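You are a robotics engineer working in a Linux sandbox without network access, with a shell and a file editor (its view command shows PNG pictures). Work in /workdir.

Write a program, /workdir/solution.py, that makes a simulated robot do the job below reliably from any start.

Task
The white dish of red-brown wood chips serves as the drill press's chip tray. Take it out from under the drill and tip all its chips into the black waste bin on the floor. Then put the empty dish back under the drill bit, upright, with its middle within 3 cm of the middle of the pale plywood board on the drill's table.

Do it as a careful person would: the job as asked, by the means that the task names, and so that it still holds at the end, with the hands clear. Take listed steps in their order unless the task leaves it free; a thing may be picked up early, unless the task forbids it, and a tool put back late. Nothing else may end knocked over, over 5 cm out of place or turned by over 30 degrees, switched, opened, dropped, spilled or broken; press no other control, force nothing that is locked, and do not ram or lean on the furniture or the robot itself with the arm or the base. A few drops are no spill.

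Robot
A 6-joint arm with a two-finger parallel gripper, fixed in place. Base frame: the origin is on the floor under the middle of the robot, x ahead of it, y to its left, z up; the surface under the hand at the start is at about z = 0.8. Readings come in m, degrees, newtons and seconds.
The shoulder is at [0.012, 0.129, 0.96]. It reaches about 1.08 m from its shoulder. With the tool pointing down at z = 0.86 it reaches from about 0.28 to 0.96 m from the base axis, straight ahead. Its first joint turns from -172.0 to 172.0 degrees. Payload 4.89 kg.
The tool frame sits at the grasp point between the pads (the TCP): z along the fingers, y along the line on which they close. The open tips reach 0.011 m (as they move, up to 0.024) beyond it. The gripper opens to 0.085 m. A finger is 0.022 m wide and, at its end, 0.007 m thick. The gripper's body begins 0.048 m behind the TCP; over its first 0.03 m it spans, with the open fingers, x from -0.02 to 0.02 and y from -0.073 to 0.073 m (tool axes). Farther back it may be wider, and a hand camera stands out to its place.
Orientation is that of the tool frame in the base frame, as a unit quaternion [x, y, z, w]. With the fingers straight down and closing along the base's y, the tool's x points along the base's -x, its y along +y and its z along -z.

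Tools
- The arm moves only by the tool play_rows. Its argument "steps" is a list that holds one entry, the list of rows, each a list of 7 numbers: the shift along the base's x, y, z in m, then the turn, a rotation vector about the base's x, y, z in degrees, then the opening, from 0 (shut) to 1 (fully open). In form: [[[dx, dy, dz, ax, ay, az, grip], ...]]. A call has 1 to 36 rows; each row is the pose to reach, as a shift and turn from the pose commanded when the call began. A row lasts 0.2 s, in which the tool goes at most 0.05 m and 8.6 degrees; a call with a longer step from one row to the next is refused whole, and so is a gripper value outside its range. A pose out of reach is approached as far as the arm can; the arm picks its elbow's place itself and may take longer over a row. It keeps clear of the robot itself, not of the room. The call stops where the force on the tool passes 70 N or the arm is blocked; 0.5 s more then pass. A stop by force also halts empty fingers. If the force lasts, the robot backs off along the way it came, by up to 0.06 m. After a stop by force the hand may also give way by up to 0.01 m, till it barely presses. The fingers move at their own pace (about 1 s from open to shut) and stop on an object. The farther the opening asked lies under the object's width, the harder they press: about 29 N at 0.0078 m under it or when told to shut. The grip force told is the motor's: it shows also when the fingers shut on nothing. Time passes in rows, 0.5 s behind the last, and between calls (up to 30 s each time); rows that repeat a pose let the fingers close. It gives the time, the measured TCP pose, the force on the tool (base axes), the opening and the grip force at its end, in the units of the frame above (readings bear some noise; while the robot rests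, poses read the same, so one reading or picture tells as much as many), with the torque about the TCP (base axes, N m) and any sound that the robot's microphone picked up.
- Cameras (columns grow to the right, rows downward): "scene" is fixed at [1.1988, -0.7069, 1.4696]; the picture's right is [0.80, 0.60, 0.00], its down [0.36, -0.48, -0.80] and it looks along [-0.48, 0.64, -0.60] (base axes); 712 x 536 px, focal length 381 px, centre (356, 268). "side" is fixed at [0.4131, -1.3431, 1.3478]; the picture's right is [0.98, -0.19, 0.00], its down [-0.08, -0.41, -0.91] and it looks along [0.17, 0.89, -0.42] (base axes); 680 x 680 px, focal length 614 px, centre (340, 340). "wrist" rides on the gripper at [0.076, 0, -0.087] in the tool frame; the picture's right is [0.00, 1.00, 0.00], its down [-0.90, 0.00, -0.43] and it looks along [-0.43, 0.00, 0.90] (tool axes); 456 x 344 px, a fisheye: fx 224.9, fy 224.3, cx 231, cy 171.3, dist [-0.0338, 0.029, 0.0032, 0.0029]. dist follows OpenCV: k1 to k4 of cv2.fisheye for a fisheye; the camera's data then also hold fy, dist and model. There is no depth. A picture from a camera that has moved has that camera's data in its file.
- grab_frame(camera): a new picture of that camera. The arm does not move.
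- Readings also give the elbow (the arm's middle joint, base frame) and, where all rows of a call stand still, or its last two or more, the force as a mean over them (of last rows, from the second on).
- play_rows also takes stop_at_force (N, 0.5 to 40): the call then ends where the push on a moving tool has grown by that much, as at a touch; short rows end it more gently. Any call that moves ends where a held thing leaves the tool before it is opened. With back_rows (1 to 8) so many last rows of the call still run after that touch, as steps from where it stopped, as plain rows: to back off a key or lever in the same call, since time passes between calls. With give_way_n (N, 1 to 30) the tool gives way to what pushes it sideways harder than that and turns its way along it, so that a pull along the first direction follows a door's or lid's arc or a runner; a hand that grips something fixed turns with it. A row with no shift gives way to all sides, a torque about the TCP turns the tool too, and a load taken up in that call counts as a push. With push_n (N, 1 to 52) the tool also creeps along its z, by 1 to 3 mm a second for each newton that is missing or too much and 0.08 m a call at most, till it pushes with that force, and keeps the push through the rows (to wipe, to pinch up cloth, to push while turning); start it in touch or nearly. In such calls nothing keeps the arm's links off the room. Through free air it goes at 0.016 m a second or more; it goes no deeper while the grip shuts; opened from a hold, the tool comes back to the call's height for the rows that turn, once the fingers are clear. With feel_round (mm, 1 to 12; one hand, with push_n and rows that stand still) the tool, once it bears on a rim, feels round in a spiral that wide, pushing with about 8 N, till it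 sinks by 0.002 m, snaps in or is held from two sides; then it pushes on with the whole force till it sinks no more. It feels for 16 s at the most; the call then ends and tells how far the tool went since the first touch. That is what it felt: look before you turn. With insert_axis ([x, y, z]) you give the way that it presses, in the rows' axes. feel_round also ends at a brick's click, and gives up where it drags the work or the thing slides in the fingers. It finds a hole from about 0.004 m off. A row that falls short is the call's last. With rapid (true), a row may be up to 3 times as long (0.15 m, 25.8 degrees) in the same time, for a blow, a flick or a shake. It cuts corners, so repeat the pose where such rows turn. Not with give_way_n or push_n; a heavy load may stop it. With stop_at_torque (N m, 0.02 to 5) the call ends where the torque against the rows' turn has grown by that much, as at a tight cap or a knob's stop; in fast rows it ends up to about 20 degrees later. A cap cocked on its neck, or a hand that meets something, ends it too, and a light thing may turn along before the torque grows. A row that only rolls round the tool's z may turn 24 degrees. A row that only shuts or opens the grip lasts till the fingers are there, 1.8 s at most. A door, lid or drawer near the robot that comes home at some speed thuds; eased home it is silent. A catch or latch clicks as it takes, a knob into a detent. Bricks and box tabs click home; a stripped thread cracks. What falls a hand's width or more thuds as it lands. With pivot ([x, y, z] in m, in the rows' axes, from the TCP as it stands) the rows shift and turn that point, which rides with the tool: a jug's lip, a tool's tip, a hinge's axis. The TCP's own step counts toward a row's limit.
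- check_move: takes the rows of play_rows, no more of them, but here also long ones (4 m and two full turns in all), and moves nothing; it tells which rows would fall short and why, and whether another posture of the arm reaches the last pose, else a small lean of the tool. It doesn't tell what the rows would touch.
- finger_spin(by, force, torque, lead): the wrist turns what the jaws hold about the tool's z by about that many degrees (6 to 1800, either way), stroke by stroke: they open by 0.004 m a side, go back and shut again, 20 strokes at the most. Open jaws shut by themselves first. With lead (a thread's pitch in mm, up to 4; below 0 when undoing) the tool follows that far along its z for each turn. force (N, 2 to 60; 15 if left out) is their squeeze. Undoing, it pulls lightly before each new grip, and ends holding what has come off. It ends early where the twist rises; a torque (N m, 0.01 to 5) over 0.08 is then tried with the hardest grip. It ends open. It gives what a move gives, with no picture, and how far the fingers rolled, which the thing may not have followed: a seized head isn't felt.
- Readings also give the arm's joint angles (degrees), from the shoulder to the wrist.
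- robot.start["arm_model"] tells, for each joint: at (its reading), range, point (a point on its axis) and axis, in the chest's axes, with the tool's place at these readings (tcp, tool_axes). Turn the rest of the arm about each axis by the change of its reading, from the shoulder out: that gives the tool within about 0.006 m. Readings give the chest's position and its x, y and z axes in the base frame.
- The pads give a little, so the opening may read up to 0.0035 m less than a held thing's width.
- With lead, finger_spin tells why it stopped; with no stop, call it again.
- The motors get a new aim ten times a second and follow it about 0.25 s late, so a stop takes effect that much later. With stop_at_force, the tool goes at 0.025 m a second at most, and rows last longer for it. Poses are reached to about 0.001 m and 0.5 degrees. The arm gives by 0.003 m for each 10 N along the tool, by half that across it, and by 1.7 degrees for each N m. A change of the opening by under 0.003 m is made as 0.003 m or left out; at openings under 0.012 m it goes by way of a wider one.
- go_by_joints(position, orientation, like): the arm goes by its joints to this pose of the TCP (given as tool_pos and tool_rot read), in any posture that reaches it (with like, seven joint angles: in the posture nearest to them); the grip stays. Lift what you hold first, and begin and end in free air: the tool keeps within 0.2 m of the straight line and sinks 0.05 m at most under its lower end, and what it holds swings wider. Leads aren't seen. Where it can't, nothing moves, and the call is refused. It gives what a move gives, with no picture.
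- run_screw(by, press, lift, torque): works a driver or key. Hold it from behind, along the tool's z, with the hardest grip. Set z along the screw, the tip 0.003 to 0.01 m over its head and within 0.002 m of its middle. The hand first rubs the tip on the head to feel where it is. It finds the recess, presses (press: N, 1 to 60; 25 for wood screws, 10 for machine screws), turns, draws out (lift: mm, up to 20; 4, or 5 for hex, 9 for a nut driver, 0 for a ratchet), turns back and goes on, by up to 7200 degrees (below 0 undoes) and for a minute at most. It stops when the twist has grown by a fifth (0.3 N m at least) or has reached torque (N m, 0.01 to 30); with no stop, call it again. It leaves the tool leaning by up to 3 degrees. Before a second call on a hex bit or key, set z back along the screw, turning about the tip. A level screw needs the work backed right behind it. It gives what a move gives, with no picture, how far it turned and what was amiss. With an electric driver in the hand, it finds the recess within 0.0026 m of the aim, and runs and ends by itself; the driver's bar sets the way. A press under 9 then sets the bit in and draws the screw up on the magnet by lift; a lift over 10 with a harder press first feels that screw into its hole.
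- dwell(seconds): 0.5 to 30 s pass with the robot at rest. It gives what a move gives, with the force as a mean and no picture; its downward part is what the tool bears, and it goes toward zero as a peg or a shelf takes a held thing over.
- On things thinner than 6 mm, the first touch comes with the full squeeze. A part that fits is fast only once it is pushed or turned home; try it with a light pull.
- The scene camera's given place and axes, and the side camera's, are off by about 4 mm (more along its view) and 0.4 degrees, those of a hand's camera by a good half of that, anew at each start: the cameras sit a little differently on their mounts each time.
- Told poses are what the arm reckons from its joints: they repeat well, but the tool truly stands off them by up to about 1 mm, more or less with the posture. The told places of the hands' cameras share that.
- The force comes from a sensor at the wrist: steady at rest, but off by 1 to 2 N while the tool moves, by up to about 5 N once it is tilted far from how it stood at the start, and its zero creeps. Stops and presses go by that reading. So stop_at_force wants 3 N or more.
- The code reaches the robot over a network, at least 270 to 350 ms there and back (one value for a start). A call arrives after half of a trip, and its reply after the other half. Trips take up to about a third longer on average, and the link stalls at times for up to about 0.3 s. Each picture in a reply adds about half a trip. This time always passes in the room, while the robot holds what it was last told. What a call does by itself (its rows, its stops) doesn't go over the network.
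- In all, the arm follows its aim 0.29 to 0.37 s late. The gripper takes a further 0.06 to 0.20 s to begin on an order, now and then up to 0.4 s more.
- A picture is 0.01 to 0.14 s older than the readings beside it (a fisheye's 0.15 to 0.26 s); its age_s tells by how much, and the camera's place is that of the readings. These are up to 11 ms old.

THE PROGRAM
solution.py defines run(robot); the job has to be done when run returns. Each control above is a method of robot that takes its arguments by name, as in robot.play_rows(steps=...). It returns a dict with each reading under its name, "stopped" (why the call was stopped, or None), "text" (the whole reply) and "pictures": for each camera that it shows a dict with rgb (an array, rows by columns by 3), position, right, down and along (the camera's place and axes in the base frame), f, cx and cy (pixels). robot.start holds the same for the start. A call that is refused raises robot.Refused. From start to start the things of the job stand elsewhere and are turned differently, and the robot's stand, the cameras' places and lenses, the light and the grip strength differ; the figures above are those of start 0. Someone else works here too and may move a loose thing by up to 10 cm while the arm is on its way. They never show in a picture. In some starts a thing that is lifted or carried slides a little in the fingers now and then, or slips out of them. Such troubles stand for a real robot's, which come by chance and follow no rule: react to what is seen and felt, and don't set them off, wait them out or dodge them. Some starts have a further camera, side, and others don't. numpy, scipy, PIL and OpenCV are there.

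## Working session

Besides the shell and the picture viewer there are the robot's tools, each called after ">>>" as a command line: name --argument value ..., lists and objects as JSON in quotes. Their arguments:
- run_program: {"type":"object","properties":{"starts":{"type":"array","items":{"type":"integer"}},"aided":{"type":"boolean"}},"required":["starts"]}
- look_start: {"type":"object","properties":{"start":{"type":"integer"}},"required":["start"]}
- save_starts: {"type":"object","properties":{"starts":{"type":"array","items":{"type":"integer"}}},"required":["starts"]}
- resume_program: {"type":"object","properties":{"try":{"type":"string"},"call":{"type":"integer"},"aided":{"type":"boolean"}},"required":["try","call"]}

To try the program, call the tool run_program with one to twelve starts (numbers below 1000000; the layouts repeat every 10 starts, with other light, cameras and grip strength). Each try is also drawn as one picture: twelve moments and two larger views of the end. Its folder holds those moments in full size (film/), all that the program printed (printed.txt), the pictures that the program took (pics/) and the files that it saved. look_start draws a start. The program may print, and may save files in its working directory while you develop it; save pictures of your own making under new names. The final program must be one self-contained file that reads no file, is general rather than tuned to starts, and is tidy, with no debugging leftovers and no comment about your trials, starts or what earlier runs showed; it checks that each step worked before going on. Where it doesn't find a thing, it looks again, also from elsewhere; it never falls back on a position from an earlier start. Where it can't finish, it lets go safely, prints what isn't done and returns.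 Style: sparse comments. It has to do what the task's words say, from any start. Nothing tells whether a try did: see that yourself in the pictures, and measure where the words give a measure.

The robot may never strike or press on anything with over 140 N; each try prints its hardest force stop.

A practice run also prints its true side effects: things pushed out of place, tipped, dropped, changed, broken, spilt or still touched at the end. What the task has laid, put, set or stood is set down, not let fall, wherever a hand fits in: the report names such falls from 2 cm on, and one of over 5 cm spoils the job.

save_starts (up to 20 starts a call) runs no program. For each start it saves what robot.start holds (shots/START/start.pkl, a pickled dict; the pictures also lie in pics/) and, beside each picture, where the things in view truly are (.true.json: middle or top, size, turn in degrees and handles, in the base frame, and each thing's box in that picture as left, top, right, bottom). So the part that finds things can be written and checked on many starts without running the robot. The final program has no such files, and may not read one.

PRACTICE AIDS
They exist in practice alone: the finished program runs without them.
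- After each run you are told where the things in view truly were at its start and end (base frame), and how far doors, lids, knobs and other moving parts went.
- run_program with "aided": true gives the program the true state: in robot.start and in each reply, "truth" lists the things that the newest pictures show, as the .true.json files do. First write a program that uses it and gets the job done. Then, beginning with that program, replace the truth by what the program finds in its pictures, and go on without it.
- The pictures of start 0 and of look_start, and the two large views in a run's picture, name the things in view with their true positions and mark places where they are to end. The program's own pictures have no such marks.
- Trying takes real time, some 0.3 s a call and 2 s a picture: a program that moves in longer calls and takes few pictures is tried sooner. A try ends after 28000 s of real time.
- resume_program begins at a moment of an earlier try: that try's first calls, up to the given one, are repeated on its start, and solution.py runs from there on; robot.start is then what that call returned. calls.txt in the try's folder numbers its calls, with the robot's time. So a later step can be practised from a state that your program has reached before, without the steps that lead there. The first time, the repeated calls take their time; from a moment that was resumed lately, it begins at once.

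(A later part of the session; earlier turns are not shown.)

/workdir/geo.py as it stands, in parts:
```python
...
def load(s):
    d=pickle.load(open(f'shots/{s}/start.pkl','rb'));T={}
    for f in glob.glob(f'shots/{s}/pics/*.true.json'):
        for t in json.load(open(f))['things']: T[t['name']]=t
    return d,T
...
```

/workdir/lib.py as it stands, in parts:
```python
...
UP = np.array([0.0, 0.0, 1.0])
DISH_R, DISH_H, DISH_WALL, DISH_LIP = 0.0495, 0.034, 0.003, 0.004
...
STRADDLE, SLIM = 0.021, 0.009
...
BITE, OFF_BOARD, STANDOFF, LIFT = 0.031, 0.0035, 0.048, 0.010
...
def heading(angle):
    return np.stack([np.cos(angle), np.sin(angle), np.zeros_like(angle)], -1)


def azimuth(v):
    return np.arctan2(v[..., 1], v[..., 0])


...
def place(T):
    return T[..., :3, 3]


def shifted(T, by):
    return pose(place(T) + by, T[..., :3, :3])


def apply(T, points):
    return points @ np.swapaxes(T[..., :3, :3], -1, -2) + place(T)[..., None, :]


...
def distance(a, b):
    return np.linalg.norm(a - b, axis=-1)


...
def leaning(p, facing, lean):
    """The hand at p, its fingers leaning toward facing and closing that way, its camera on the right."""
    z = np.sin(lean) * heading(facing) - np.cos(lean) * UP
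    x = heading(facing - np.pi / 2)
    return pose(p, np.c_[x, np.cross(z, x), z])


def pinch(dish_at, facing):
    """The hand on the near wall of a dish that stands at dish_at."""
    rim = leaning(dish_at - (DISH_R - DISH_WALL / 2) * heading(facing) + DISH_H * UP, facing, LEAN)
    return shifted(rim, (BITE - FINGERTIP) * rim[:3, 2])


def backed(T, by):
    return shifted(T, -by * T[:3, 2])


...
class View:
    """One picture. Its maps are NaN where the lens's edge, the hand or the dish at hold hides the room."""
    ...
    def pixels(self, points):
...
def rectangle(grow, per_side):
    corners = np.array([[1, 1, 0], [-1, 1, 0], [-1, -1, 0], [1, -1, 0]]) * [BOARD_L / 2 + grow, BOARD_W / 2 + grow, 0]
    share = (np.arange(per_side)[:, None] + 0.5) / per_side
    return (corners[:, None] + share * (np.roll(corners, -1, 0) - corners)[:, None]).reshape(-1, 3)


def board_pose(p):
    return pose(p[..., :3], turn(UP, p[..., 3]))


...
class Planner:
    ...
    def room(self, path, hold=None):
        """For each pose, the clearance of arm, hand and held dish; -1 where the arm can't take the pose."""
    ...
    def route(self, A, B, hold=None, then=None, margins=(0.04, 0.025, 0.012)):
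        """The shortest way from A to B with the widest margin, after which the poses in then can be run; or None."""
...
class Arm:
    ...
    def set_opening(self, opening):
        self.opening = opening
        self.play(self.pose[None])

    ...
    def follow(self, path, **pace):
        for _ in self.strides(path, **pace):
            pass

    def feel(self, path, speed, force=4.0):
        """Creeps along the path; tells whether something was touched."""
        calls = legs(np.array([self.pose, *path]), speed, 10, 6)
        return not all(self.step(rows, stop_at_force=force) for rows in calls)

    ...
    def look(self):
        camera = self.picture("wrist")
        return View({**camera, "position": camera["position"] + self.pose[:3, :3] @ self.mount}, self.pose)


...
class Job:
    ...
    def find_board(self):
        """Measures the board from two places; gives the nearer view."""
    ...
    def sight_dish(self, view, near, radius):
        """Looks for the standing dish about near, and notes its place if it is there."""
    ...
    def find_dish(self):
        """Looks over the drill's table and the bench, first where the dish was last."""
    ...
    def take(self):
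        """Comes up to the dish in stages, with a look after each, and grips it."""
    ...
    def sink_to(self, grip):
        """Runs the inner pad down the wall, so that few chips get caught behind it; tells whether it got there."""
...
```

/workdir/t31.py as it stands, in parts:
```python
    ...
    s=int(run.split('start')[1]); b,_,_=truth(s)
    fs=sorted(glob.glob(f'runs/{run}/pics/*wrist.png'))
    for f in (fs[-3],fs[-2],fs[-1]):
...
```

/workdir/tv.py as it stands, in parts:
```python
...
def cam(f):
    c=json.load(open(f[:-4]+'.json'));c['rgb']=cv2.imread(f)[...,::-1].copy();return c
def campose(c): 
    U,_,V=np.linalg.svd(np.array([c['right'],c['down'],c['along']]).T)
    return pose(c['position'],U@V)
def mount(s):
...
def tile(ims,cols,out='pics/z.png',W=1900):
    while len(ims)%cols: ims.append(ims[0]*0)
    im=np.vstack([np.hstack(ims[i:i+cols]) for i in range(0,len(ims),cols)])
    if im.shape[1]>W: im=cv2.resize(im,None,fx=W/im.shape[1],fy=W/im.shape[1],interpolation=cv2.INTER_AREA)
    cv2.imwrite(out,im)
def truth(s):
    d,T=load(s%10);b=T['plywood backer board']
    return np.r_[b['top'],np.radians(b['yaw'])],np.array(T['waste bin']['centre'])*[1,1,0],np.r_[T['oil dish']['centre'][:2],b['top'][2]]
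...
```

View /workdir/pics/z.png

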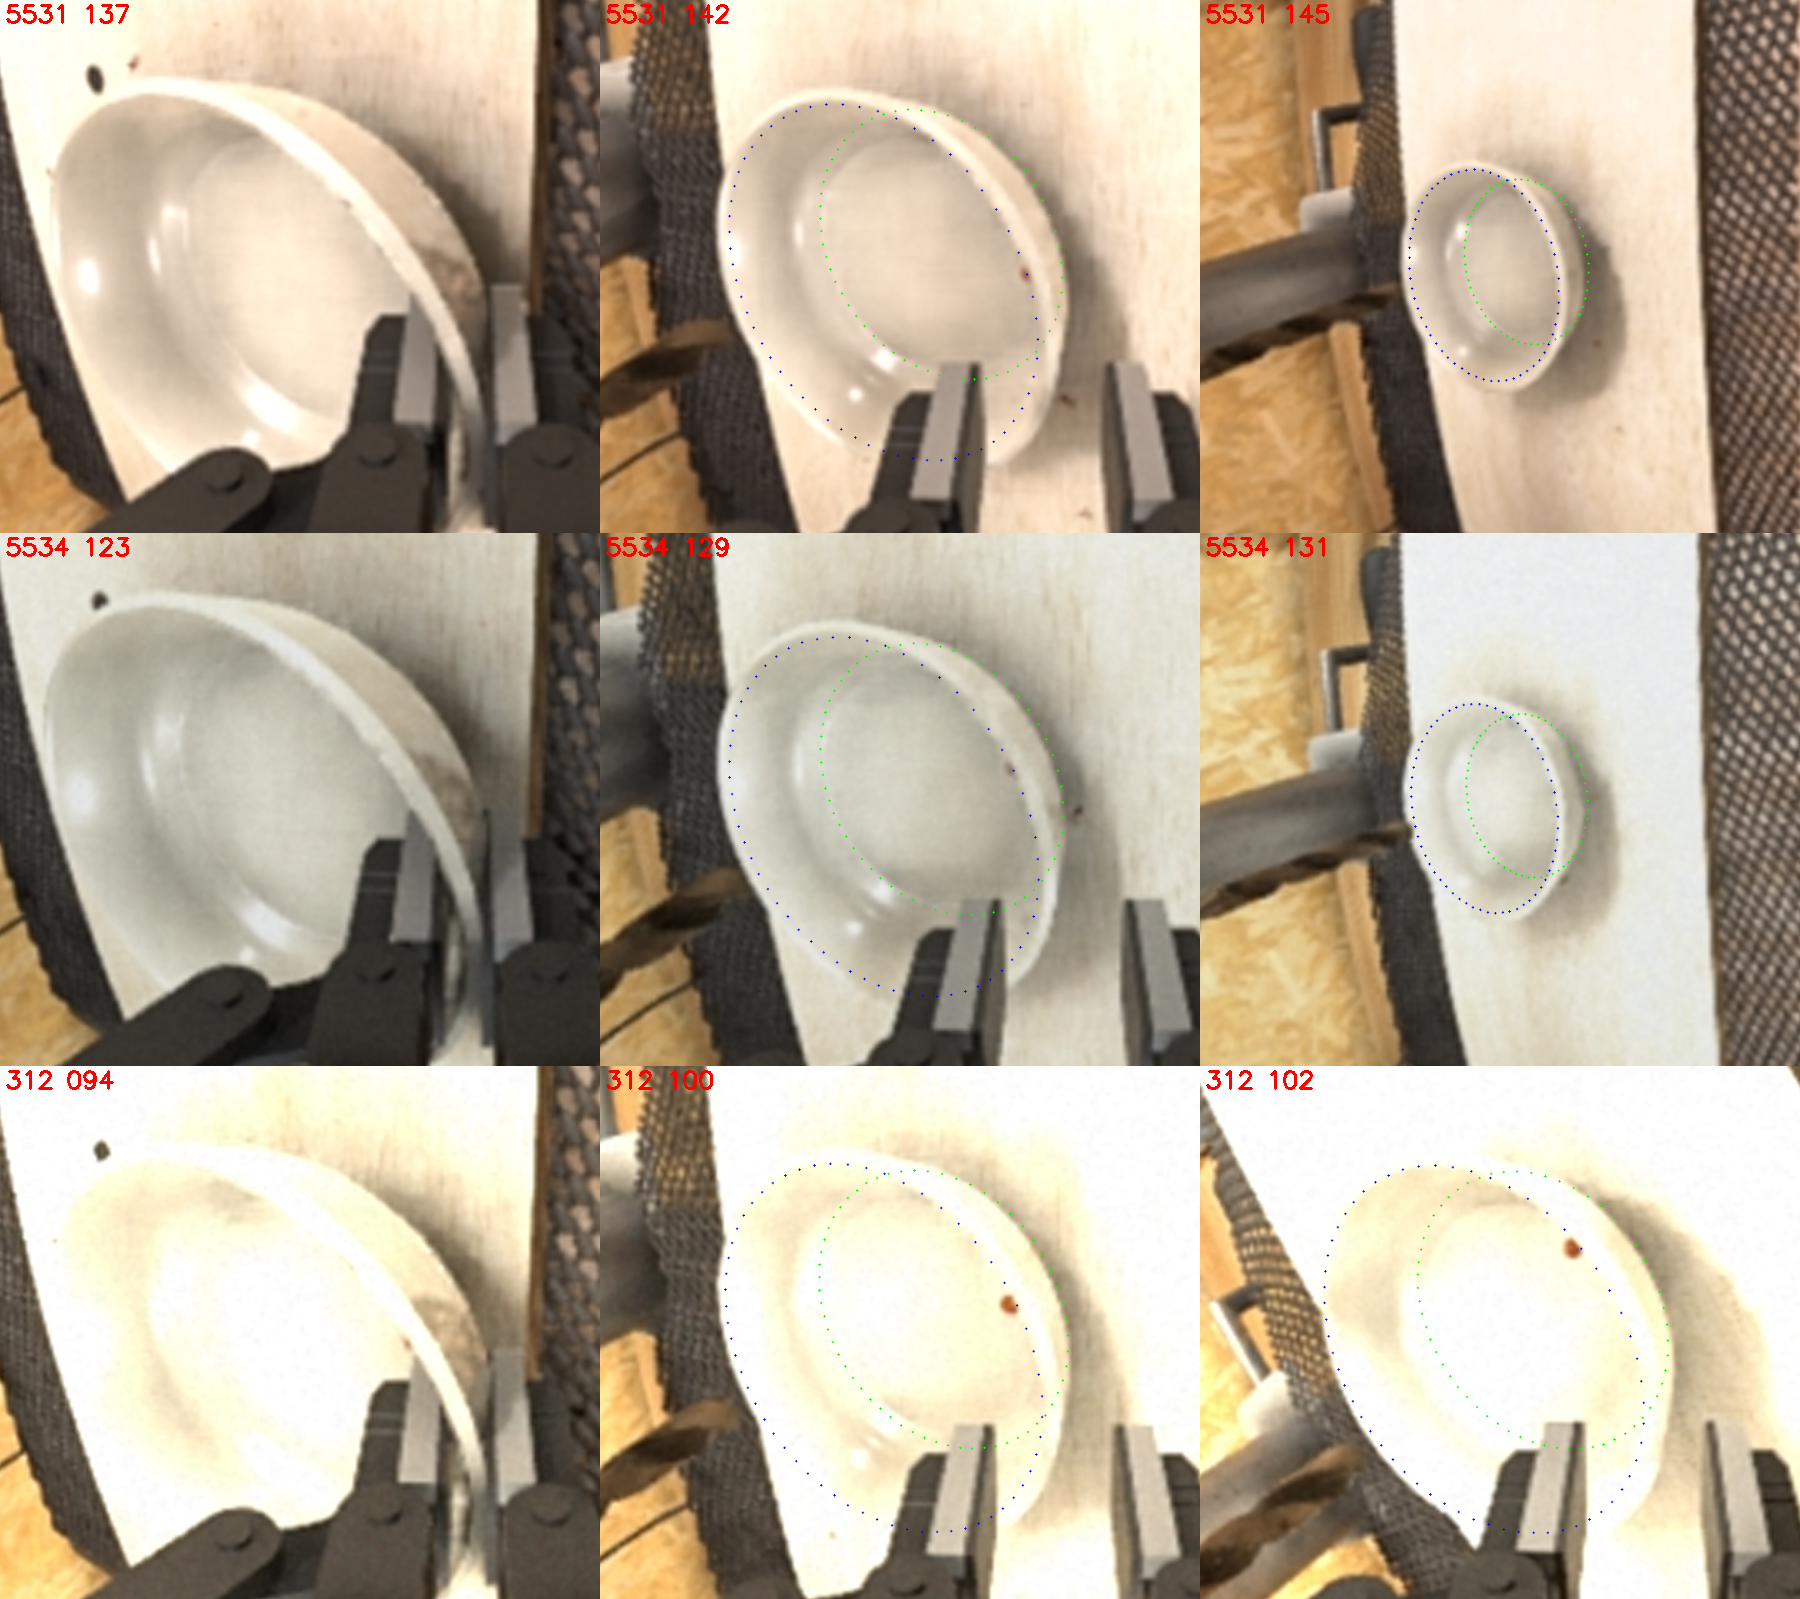

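View /workdir/pics/y.png

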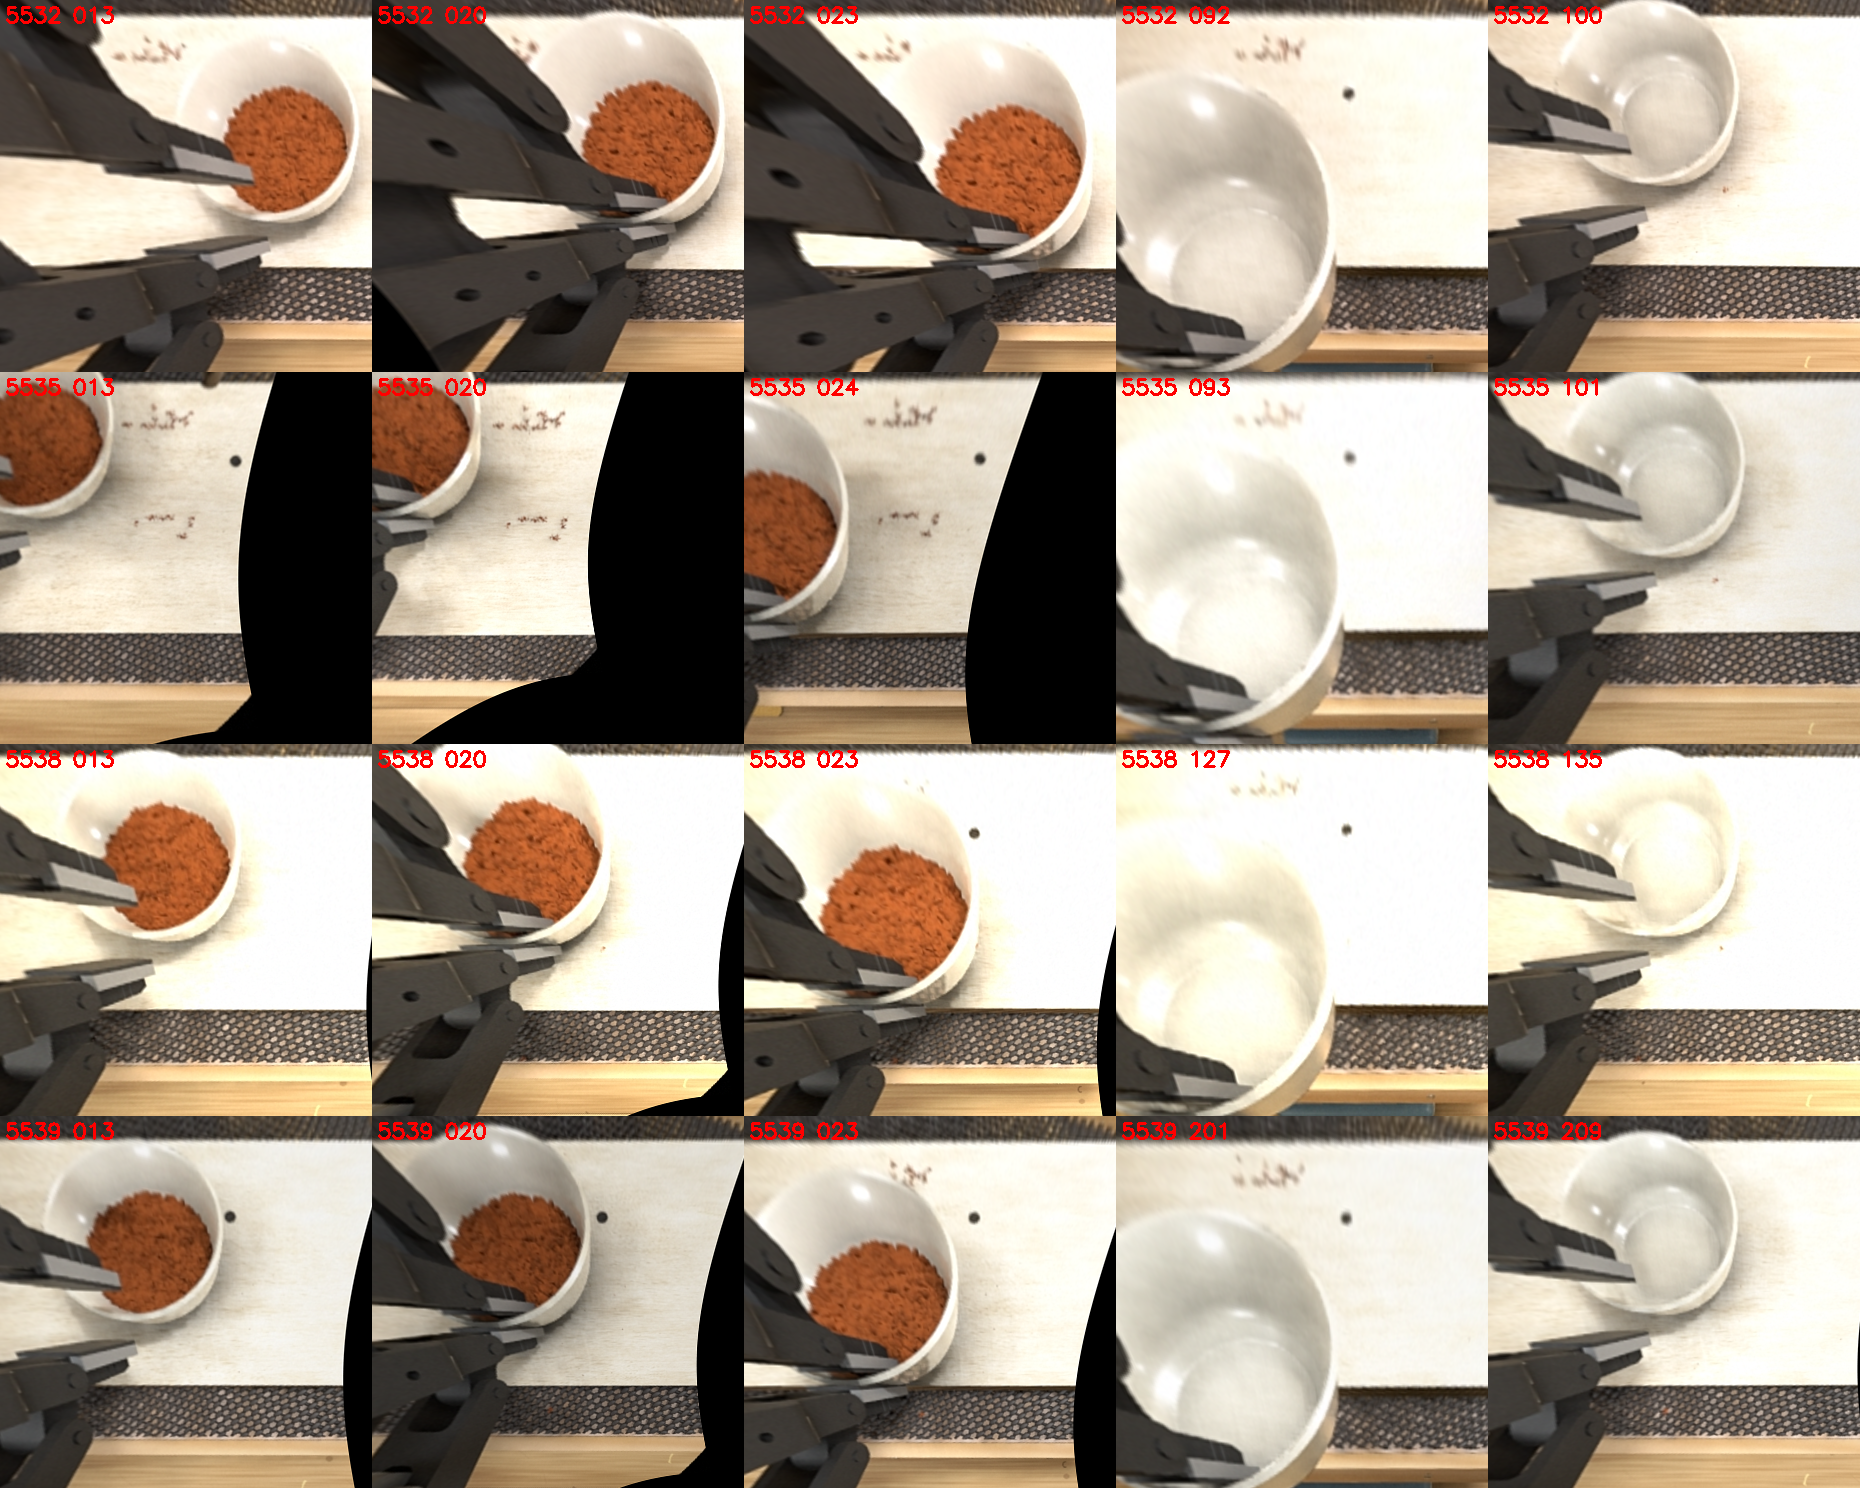

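```bash
cd /workdir && cat > t32.py <<'E'
from tv import *
import sys
tiles=[]
def spots(rgb):
    a=cv2.GaussianBlur(rgb.astype(np.float32),(0,0),0.7); w=np.log((a[...,0]+4)/(a[...,1]+a[...,2]+8)*2)
    return w-cv2.medianBlur(w,5)*0-cv2.GaussianBlur(w,(0,0),3)
for run in sorted(glob.glob('runs/'+sys.argv[1])):
    s=int(run.split('start')[1]); b,_,_=truth(s)
    names=[l.split()[2] for l in open(run+'/printed.txt') if l.startswith('CYCLE')]
    fs=sorted(glob.glob(f'{run}/pics/*wrist.png')); cs=[cam(f) for f in fs]
    pairs=[(cs[i],cs[i+1]) for i in range(len(cs)-1) if distance(np.array(cs[i]['position']),np.array(cs[i+1]['position']))<0.003 and int(fs[i+1][-13:-10])-int(fs[i][-13:-10])>6]
    print(s,len(pairs),len(names))
    for k,((c0,c1),name) in enumerate(zip(pairs,names)):
        v=View(c1); s0,s1=spots(c0['rgb']),spots(c1['rgb'])
        m=(s1-cv2.dilate(s0,np.ones((5,5),np.uint8))>0.035)&(s1>0.05)&(v.bright>np.log(50))
        area=np.zeros(m.shape,np.uint8); cv2.fillPoly(area,[v.pixels(apply(board_pose(b),rectangle(0.05,20))).astype(np.int32)],1)
        big=cv2.dilate(cv2.morphologyEx(np.nan_to_num(v.chips>0.5).astype(np.uint8),cv2.MORPH_OPEN,np.ones((9,9),np.uint8)),np.ones((17,17),np.uint8))
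        n,_,st,c=cv2.connectedComponentsWithStats((m&(area>0)&(big==0)).astype(np.uint8))
        for i in range(1,n):
            t=[cv2.resize(cv2.getRectSubPix(q['rgb'][...,::-1].copy(),(25,25),tuple(map(float,c[i].round()))),(100,100),interpolation=cv2.INTER_CUBIC) for q in (c0,c1)]
            t=np.hstack(t+[np.full((100,10,3),255,np.uint8)]); t=np.vstack([np.zeros((18,210,3),np.uint8),t])
            cv2.putText(t,f'{s} {k} {name}',(2,14),0,0.5,(0,255,255),1); tiles.append(t)
print(len(tiles)); tile(tiles[:108],9,'pics/z.png')
E
python3 t32.py '039_*'
cat > t33.py <<'E'
from tv import *
for s in range(10):
    d,T=load(s); b,_,_=truth(s); P=Planner(d); P.board=board_pose(b); inward=azimuth(P.board[:3,1])
    row=[]
    for back,up,lean in ((0.05,0.14,35),(0.06,0.14,35),(0.06,0.15,35),(0.06,0.15,45),(0.07,0.17,35),(0.05,0.13,45),(0.06,0.13,25)):
        T0=leaning(np.zeros(3),inward,np.radians(lean))
        T=shifted(T0,b[:3]-back*heading(inward)+up*UP-T0[:3,:3]@[0.076,0,-0.087])
        ready=backed(pinch(b[:3],inward),STANDOFF)
        row.append('%.3f%s'%(P.room(T[None])[0],'' if P.route(ready,T) is not None else '!'))
    print(s,row)
for back,up,lean in ((0.05,0.14,35),(0.06,0.14,35),(0.06,0.15,35),(0.06,0.15,45),(0.07,0.17,35),(0.05,0.13,45),(0.06,0.13,25)):
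    T0=leaning(np.zeros(3),np.pi/2,np.radians(lean)); T=shifted(T0,np.array([0,-back,up])-T0[:3,:3]@[0.076,0,-0.087])
    tip=apply(T,np.array([[0,0,0.02]]))[0]
    # the floor's nearest point that shows over the rim
    r=DISH_R-DISH_LIP; seen=r+(r-back)*(DISH_H-0.005)/(up-DISH_H)
    print(back,up,lean,'tcp',place(T),'tip',tip,'floor seen to r=%.4f'%seen)
E
python3 t33.py
```

```text
4420 10 10
4422 10 10
4424 10 10
4426 10 10
4428 10 10
4429 10 10
419
0 ['0.027', '0.034', '0.031', '0.033', '0.031', '0.033', '0.016']
1 ['0.027', '0.034', '0.031', '0.033', '0.031', '0.033', '0.016']
2 ['0.027', '0.034', '0.031', '0.033', '0.031', '0.033', '0.016']
3 ['0.027', '0.034', '0.031', '0.033', '0.031', '0.033', '0.016']
4 ['0.027', '0.034', '0.031', '0.033', '0.031', '0.033', '0.016']
5 ['0.027', '0.034', '0.031', '0.033', '0.031', '0.033', '0.016']
6 ['0.027', '0.034', '0.031', '0.033', '0.031', '0.033', '0.016']
7 ['0.027', '0.034', '0.031', '0.033', '0.031', '0.033', '0.016']
8 ['0.027', '0.034', '0.031', '0.033', '0.031', '0.033', '0.016']
9 ['0.027', '0.034', '0.031', '0.033', '0.031', '0.033', '0.016']
0.05 0.14 35 tcp [-0.076  -0.0001  0.0687] tip [-0.076   0.0114  0.0524] floor seen to r=0.0443
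0.06 0.14 35 tcp [-0.076  -0.0101  0.0687] tip [-0.076   0.0014  0.0524] floor seen to r=0.0415
0.06 0.15 35 tcp [-0.076  -0.0101  0.0787] tip [-0.076   0.0014  0.0624] floor seen to r=0.0419
0.06 0.15 45 tcp [-0.076   0.0015  0.0885] tip [-0.076   0.0157  0.0743] floor seen to r=0.0419
0.07 0.17 35 tcp [-0.076  -0.0201  0.0987] tip [-0.076  -0.0086  0.0824] floor seen to r=0.0403
0.05 0.13 45 tcp [-0.076   0.0115  0.0685] tip [-0.076   0.0257  0.0543] floor seen to r=0.0441
0.06 0.13 25 tcp [-0.076  -0.0232  0.0512] tip [-0.076  -0.0148  0.033 ] floor seen to r=0.0411
```

View /workdir/pics/z.png

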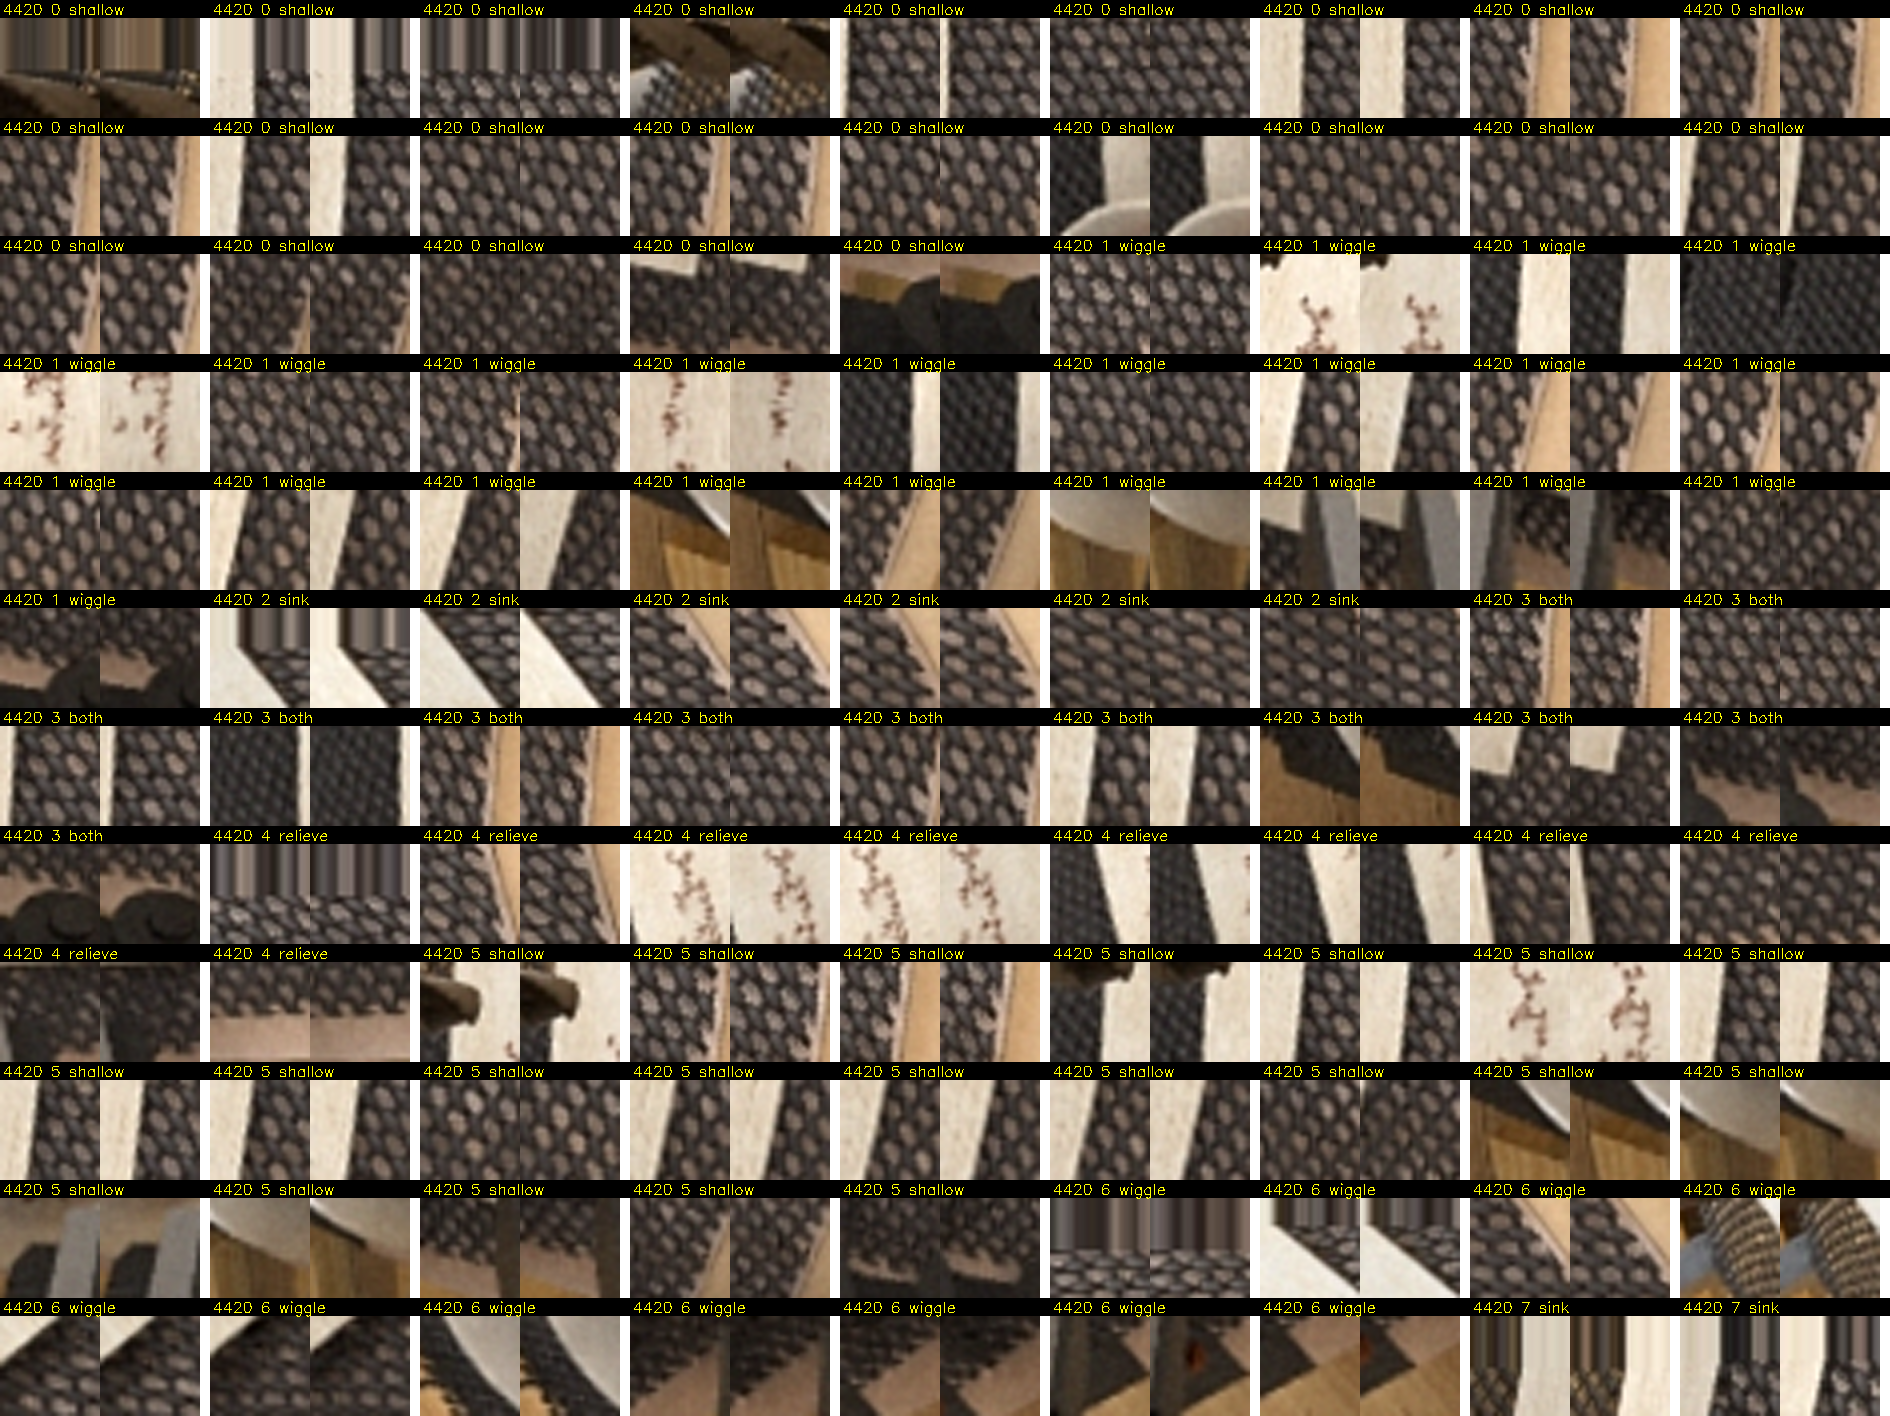

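```bash
cd /workdir && sed -i 's/m=(s1-cv2.dilate(s0,np.ones((5,5),np.uint8))>0.035)&(s1>0.05)&(v.bright>np.log(50))/d=s1-cv2.dilate(s0,np.ones((9,9),np.uint8)); plain=cv2.erode(cv2.medianBlur(c0["rgb"].min(2),5),np.ones((7,7),np.uint8))>110; m=np.where(plain,d>0.035,(d>0.13)\&(v.bright>np.log(55)))/' t32.py && python3 t32.py '039_*' | tail -1 && cp pics/z.png pics/x.png
grep -n "def inspect" -A18 src/e_job.py; grep -n "def strays_seen" -A8 src/b_vision.py; grep -n "strays_seen\|CHIP_SEEN" src/*.py; tail -8 runs/040_start5531/calls.txt; tail -8 runs/040_start5534/calls.txt
```

```text
37
345:    def inspect(self):
346-        """Whether the dish stands empty on the middle of the board; if so, the hand is left well clear."""
347-        view = self.arm.look()
348-        if self.sight_dish(view, self.dish, 0.02):
349-            whole, standing = View(view.camera), pose(self.dish)
350-            self.chips_left = strays_seen(whole, standing) > 1 or chips_seen(whole, standing) > CHIP_SEEN
351-        if self.needs_pour:
352-            return False
353-        if not self.travel(*self.lookouts(0, 0.2, 0.17)):
354-            raise Trouble("the hand can't leave the drill")
355-        view = self.arm.look()
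356-        self.remeasure_board(view)
357-        if not self.sight_dish(view, self.dish, 0.15):
358-            self.find_dish()
359-        return self.dish_is_home
360-
361-    def work(self):
362-        self.arm.set_opening(STRADDLE)
363-        view = self.find_board()
243:def strays_seen(view, T):
244-    """At how many points of the dish's floor, 2 mm apart, a single chip shows."""
245-    floor = np.concatenate([circle(r, 0.005, int(3000 * r)) for r in np.arange(0.002, 0.04, 0.002)])
246-    warmth = view.at(view.warmth, apply(T, floor))
247-    return np.count_nonzero(warmth > seen_mean(warmth)[0] + 0.3)
248-
249-
250-def spot_chips(view, near, radius):
251-    """The foot of the likeliest dish with chips about near: (score, place)."""
src/a_base.py:22:DISH_SEEN, HOLD_SEEN, BIN_SEEN, CHIP_SEEN = 0.18, 0.14, 0.2, 0.0004
src/b_vision.py:243:def strays_seen(view, T):
src/e_job.py:309:        self.chips_left = self.pours == 1 or chips_seen(View(view.camera), view.tool @ self.hold) > CHIP_SEEN
src/e_job.py:350:            self.chips_left = strays_seen(whole, standing) > 1 or chips_seen(whole, standing) > CHIP_SEEN
110 249.8 s grab_frame
111 254.2 s play_rows
112 256.9 s play_rows
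113 258.4 s play_rows
114 261.6 s play_rows
115 261.9 s grab_frame
116 264.8 s play_rows
117 265.1 s grab_frame
97 223.8 s grab_frame
98 228.1 s play_rows
99 231.3 s play_rows
100 233.0 s play_rows
101 236.1 s play_rows
102 236.5 s grab_frame
103 239.3 s play_rows
104 239.7 s grab_frame
```

View /workdir/pics/x.png

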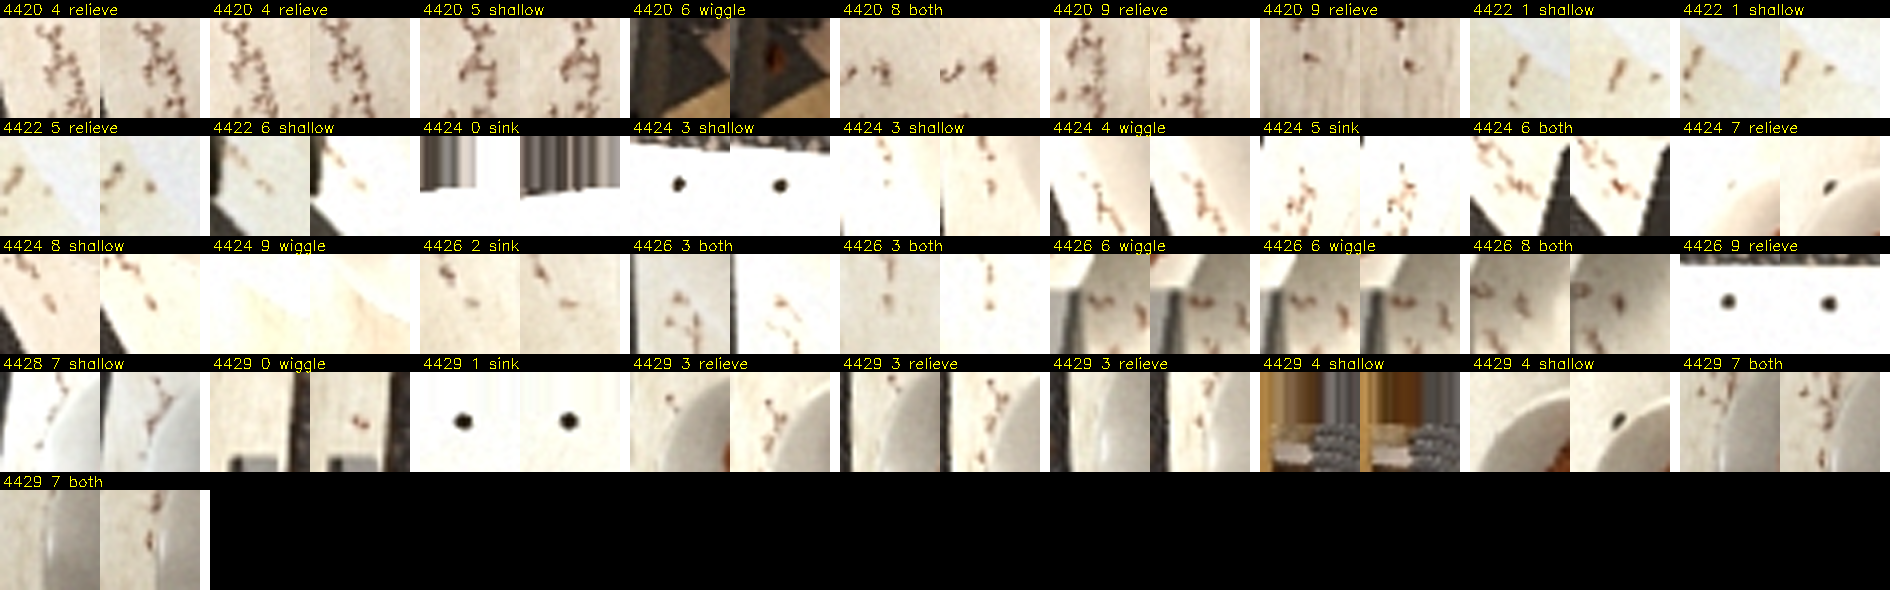

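```bash
cd /workdir && cat > dev/first.py <<'E'


VARIANT = "plain"
def run(robot):
    job = Job(robot); arm = job.arm
    arm.set_opening(STRADDLE)
    view = job.find_board()
    job.facing = job.inward
    if not job.sight_dish(view, place(job.plan.board), 0.2):
        job.find_dish()
    def close_on(grip):
        ready = backed(grip, STANDOFF)
        arm.feel([ready, backed(grip, BITE - 0.009)], 0.025)
        arm.set_opening(SLIM)
        goal = backed(grip, OFF_BOARD)
        if VARIANT == "prepinch":
            job.sink_to(backed(grip, 0.014)); arm.set_opening(0); arm.set_opening(SLIM)
        if VARIANT == "shallow":
            goal = backed(grip, 0.008)
        w0 = arm.last["width"]
        ok = job.sink_to(goal)
        robot.dwell(seconds=0.5); arm.look(); f = arm.last["contact_force"]
        arm.set_opening(0); arm.look()
        print("FIRST", ok, w0, arm.last["width"], f, arm.last["contact_force"])
        arm.set_opening(STRADDLE)
        arm.follow([ready], speed=0.04); robot.dwell(seconds=0.5); arm.look()
        return True
    job.close_on = close_on
    job.take()
E
cat lib.py dev/first.py > solution.py && python3 -c "import solution"
cat > t34.py <<'E'
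from tv import *
import sys
ims=[]
for run in sorted(glob.glob('runs/'+sys.argv[1])):
    fs=sorted(glob.glob(f'{run}/pics/*wrist.png'))
    for f in fs[-3:-1]:
        a=cv2.resize(cv2.imread(f)[40:270,95:385],None,fx=1.64,fy=1.64,interpolation=cv2.INTER_CUBIC)
        cv2.putText(a,run.split('start')[1]+(' sunk' if f==fs[-3] else ' shut'),(5,22),0,.7,(255,0,0),2);ims.append(a)
tile(ims,4)
E
```

```text
(no output)
```

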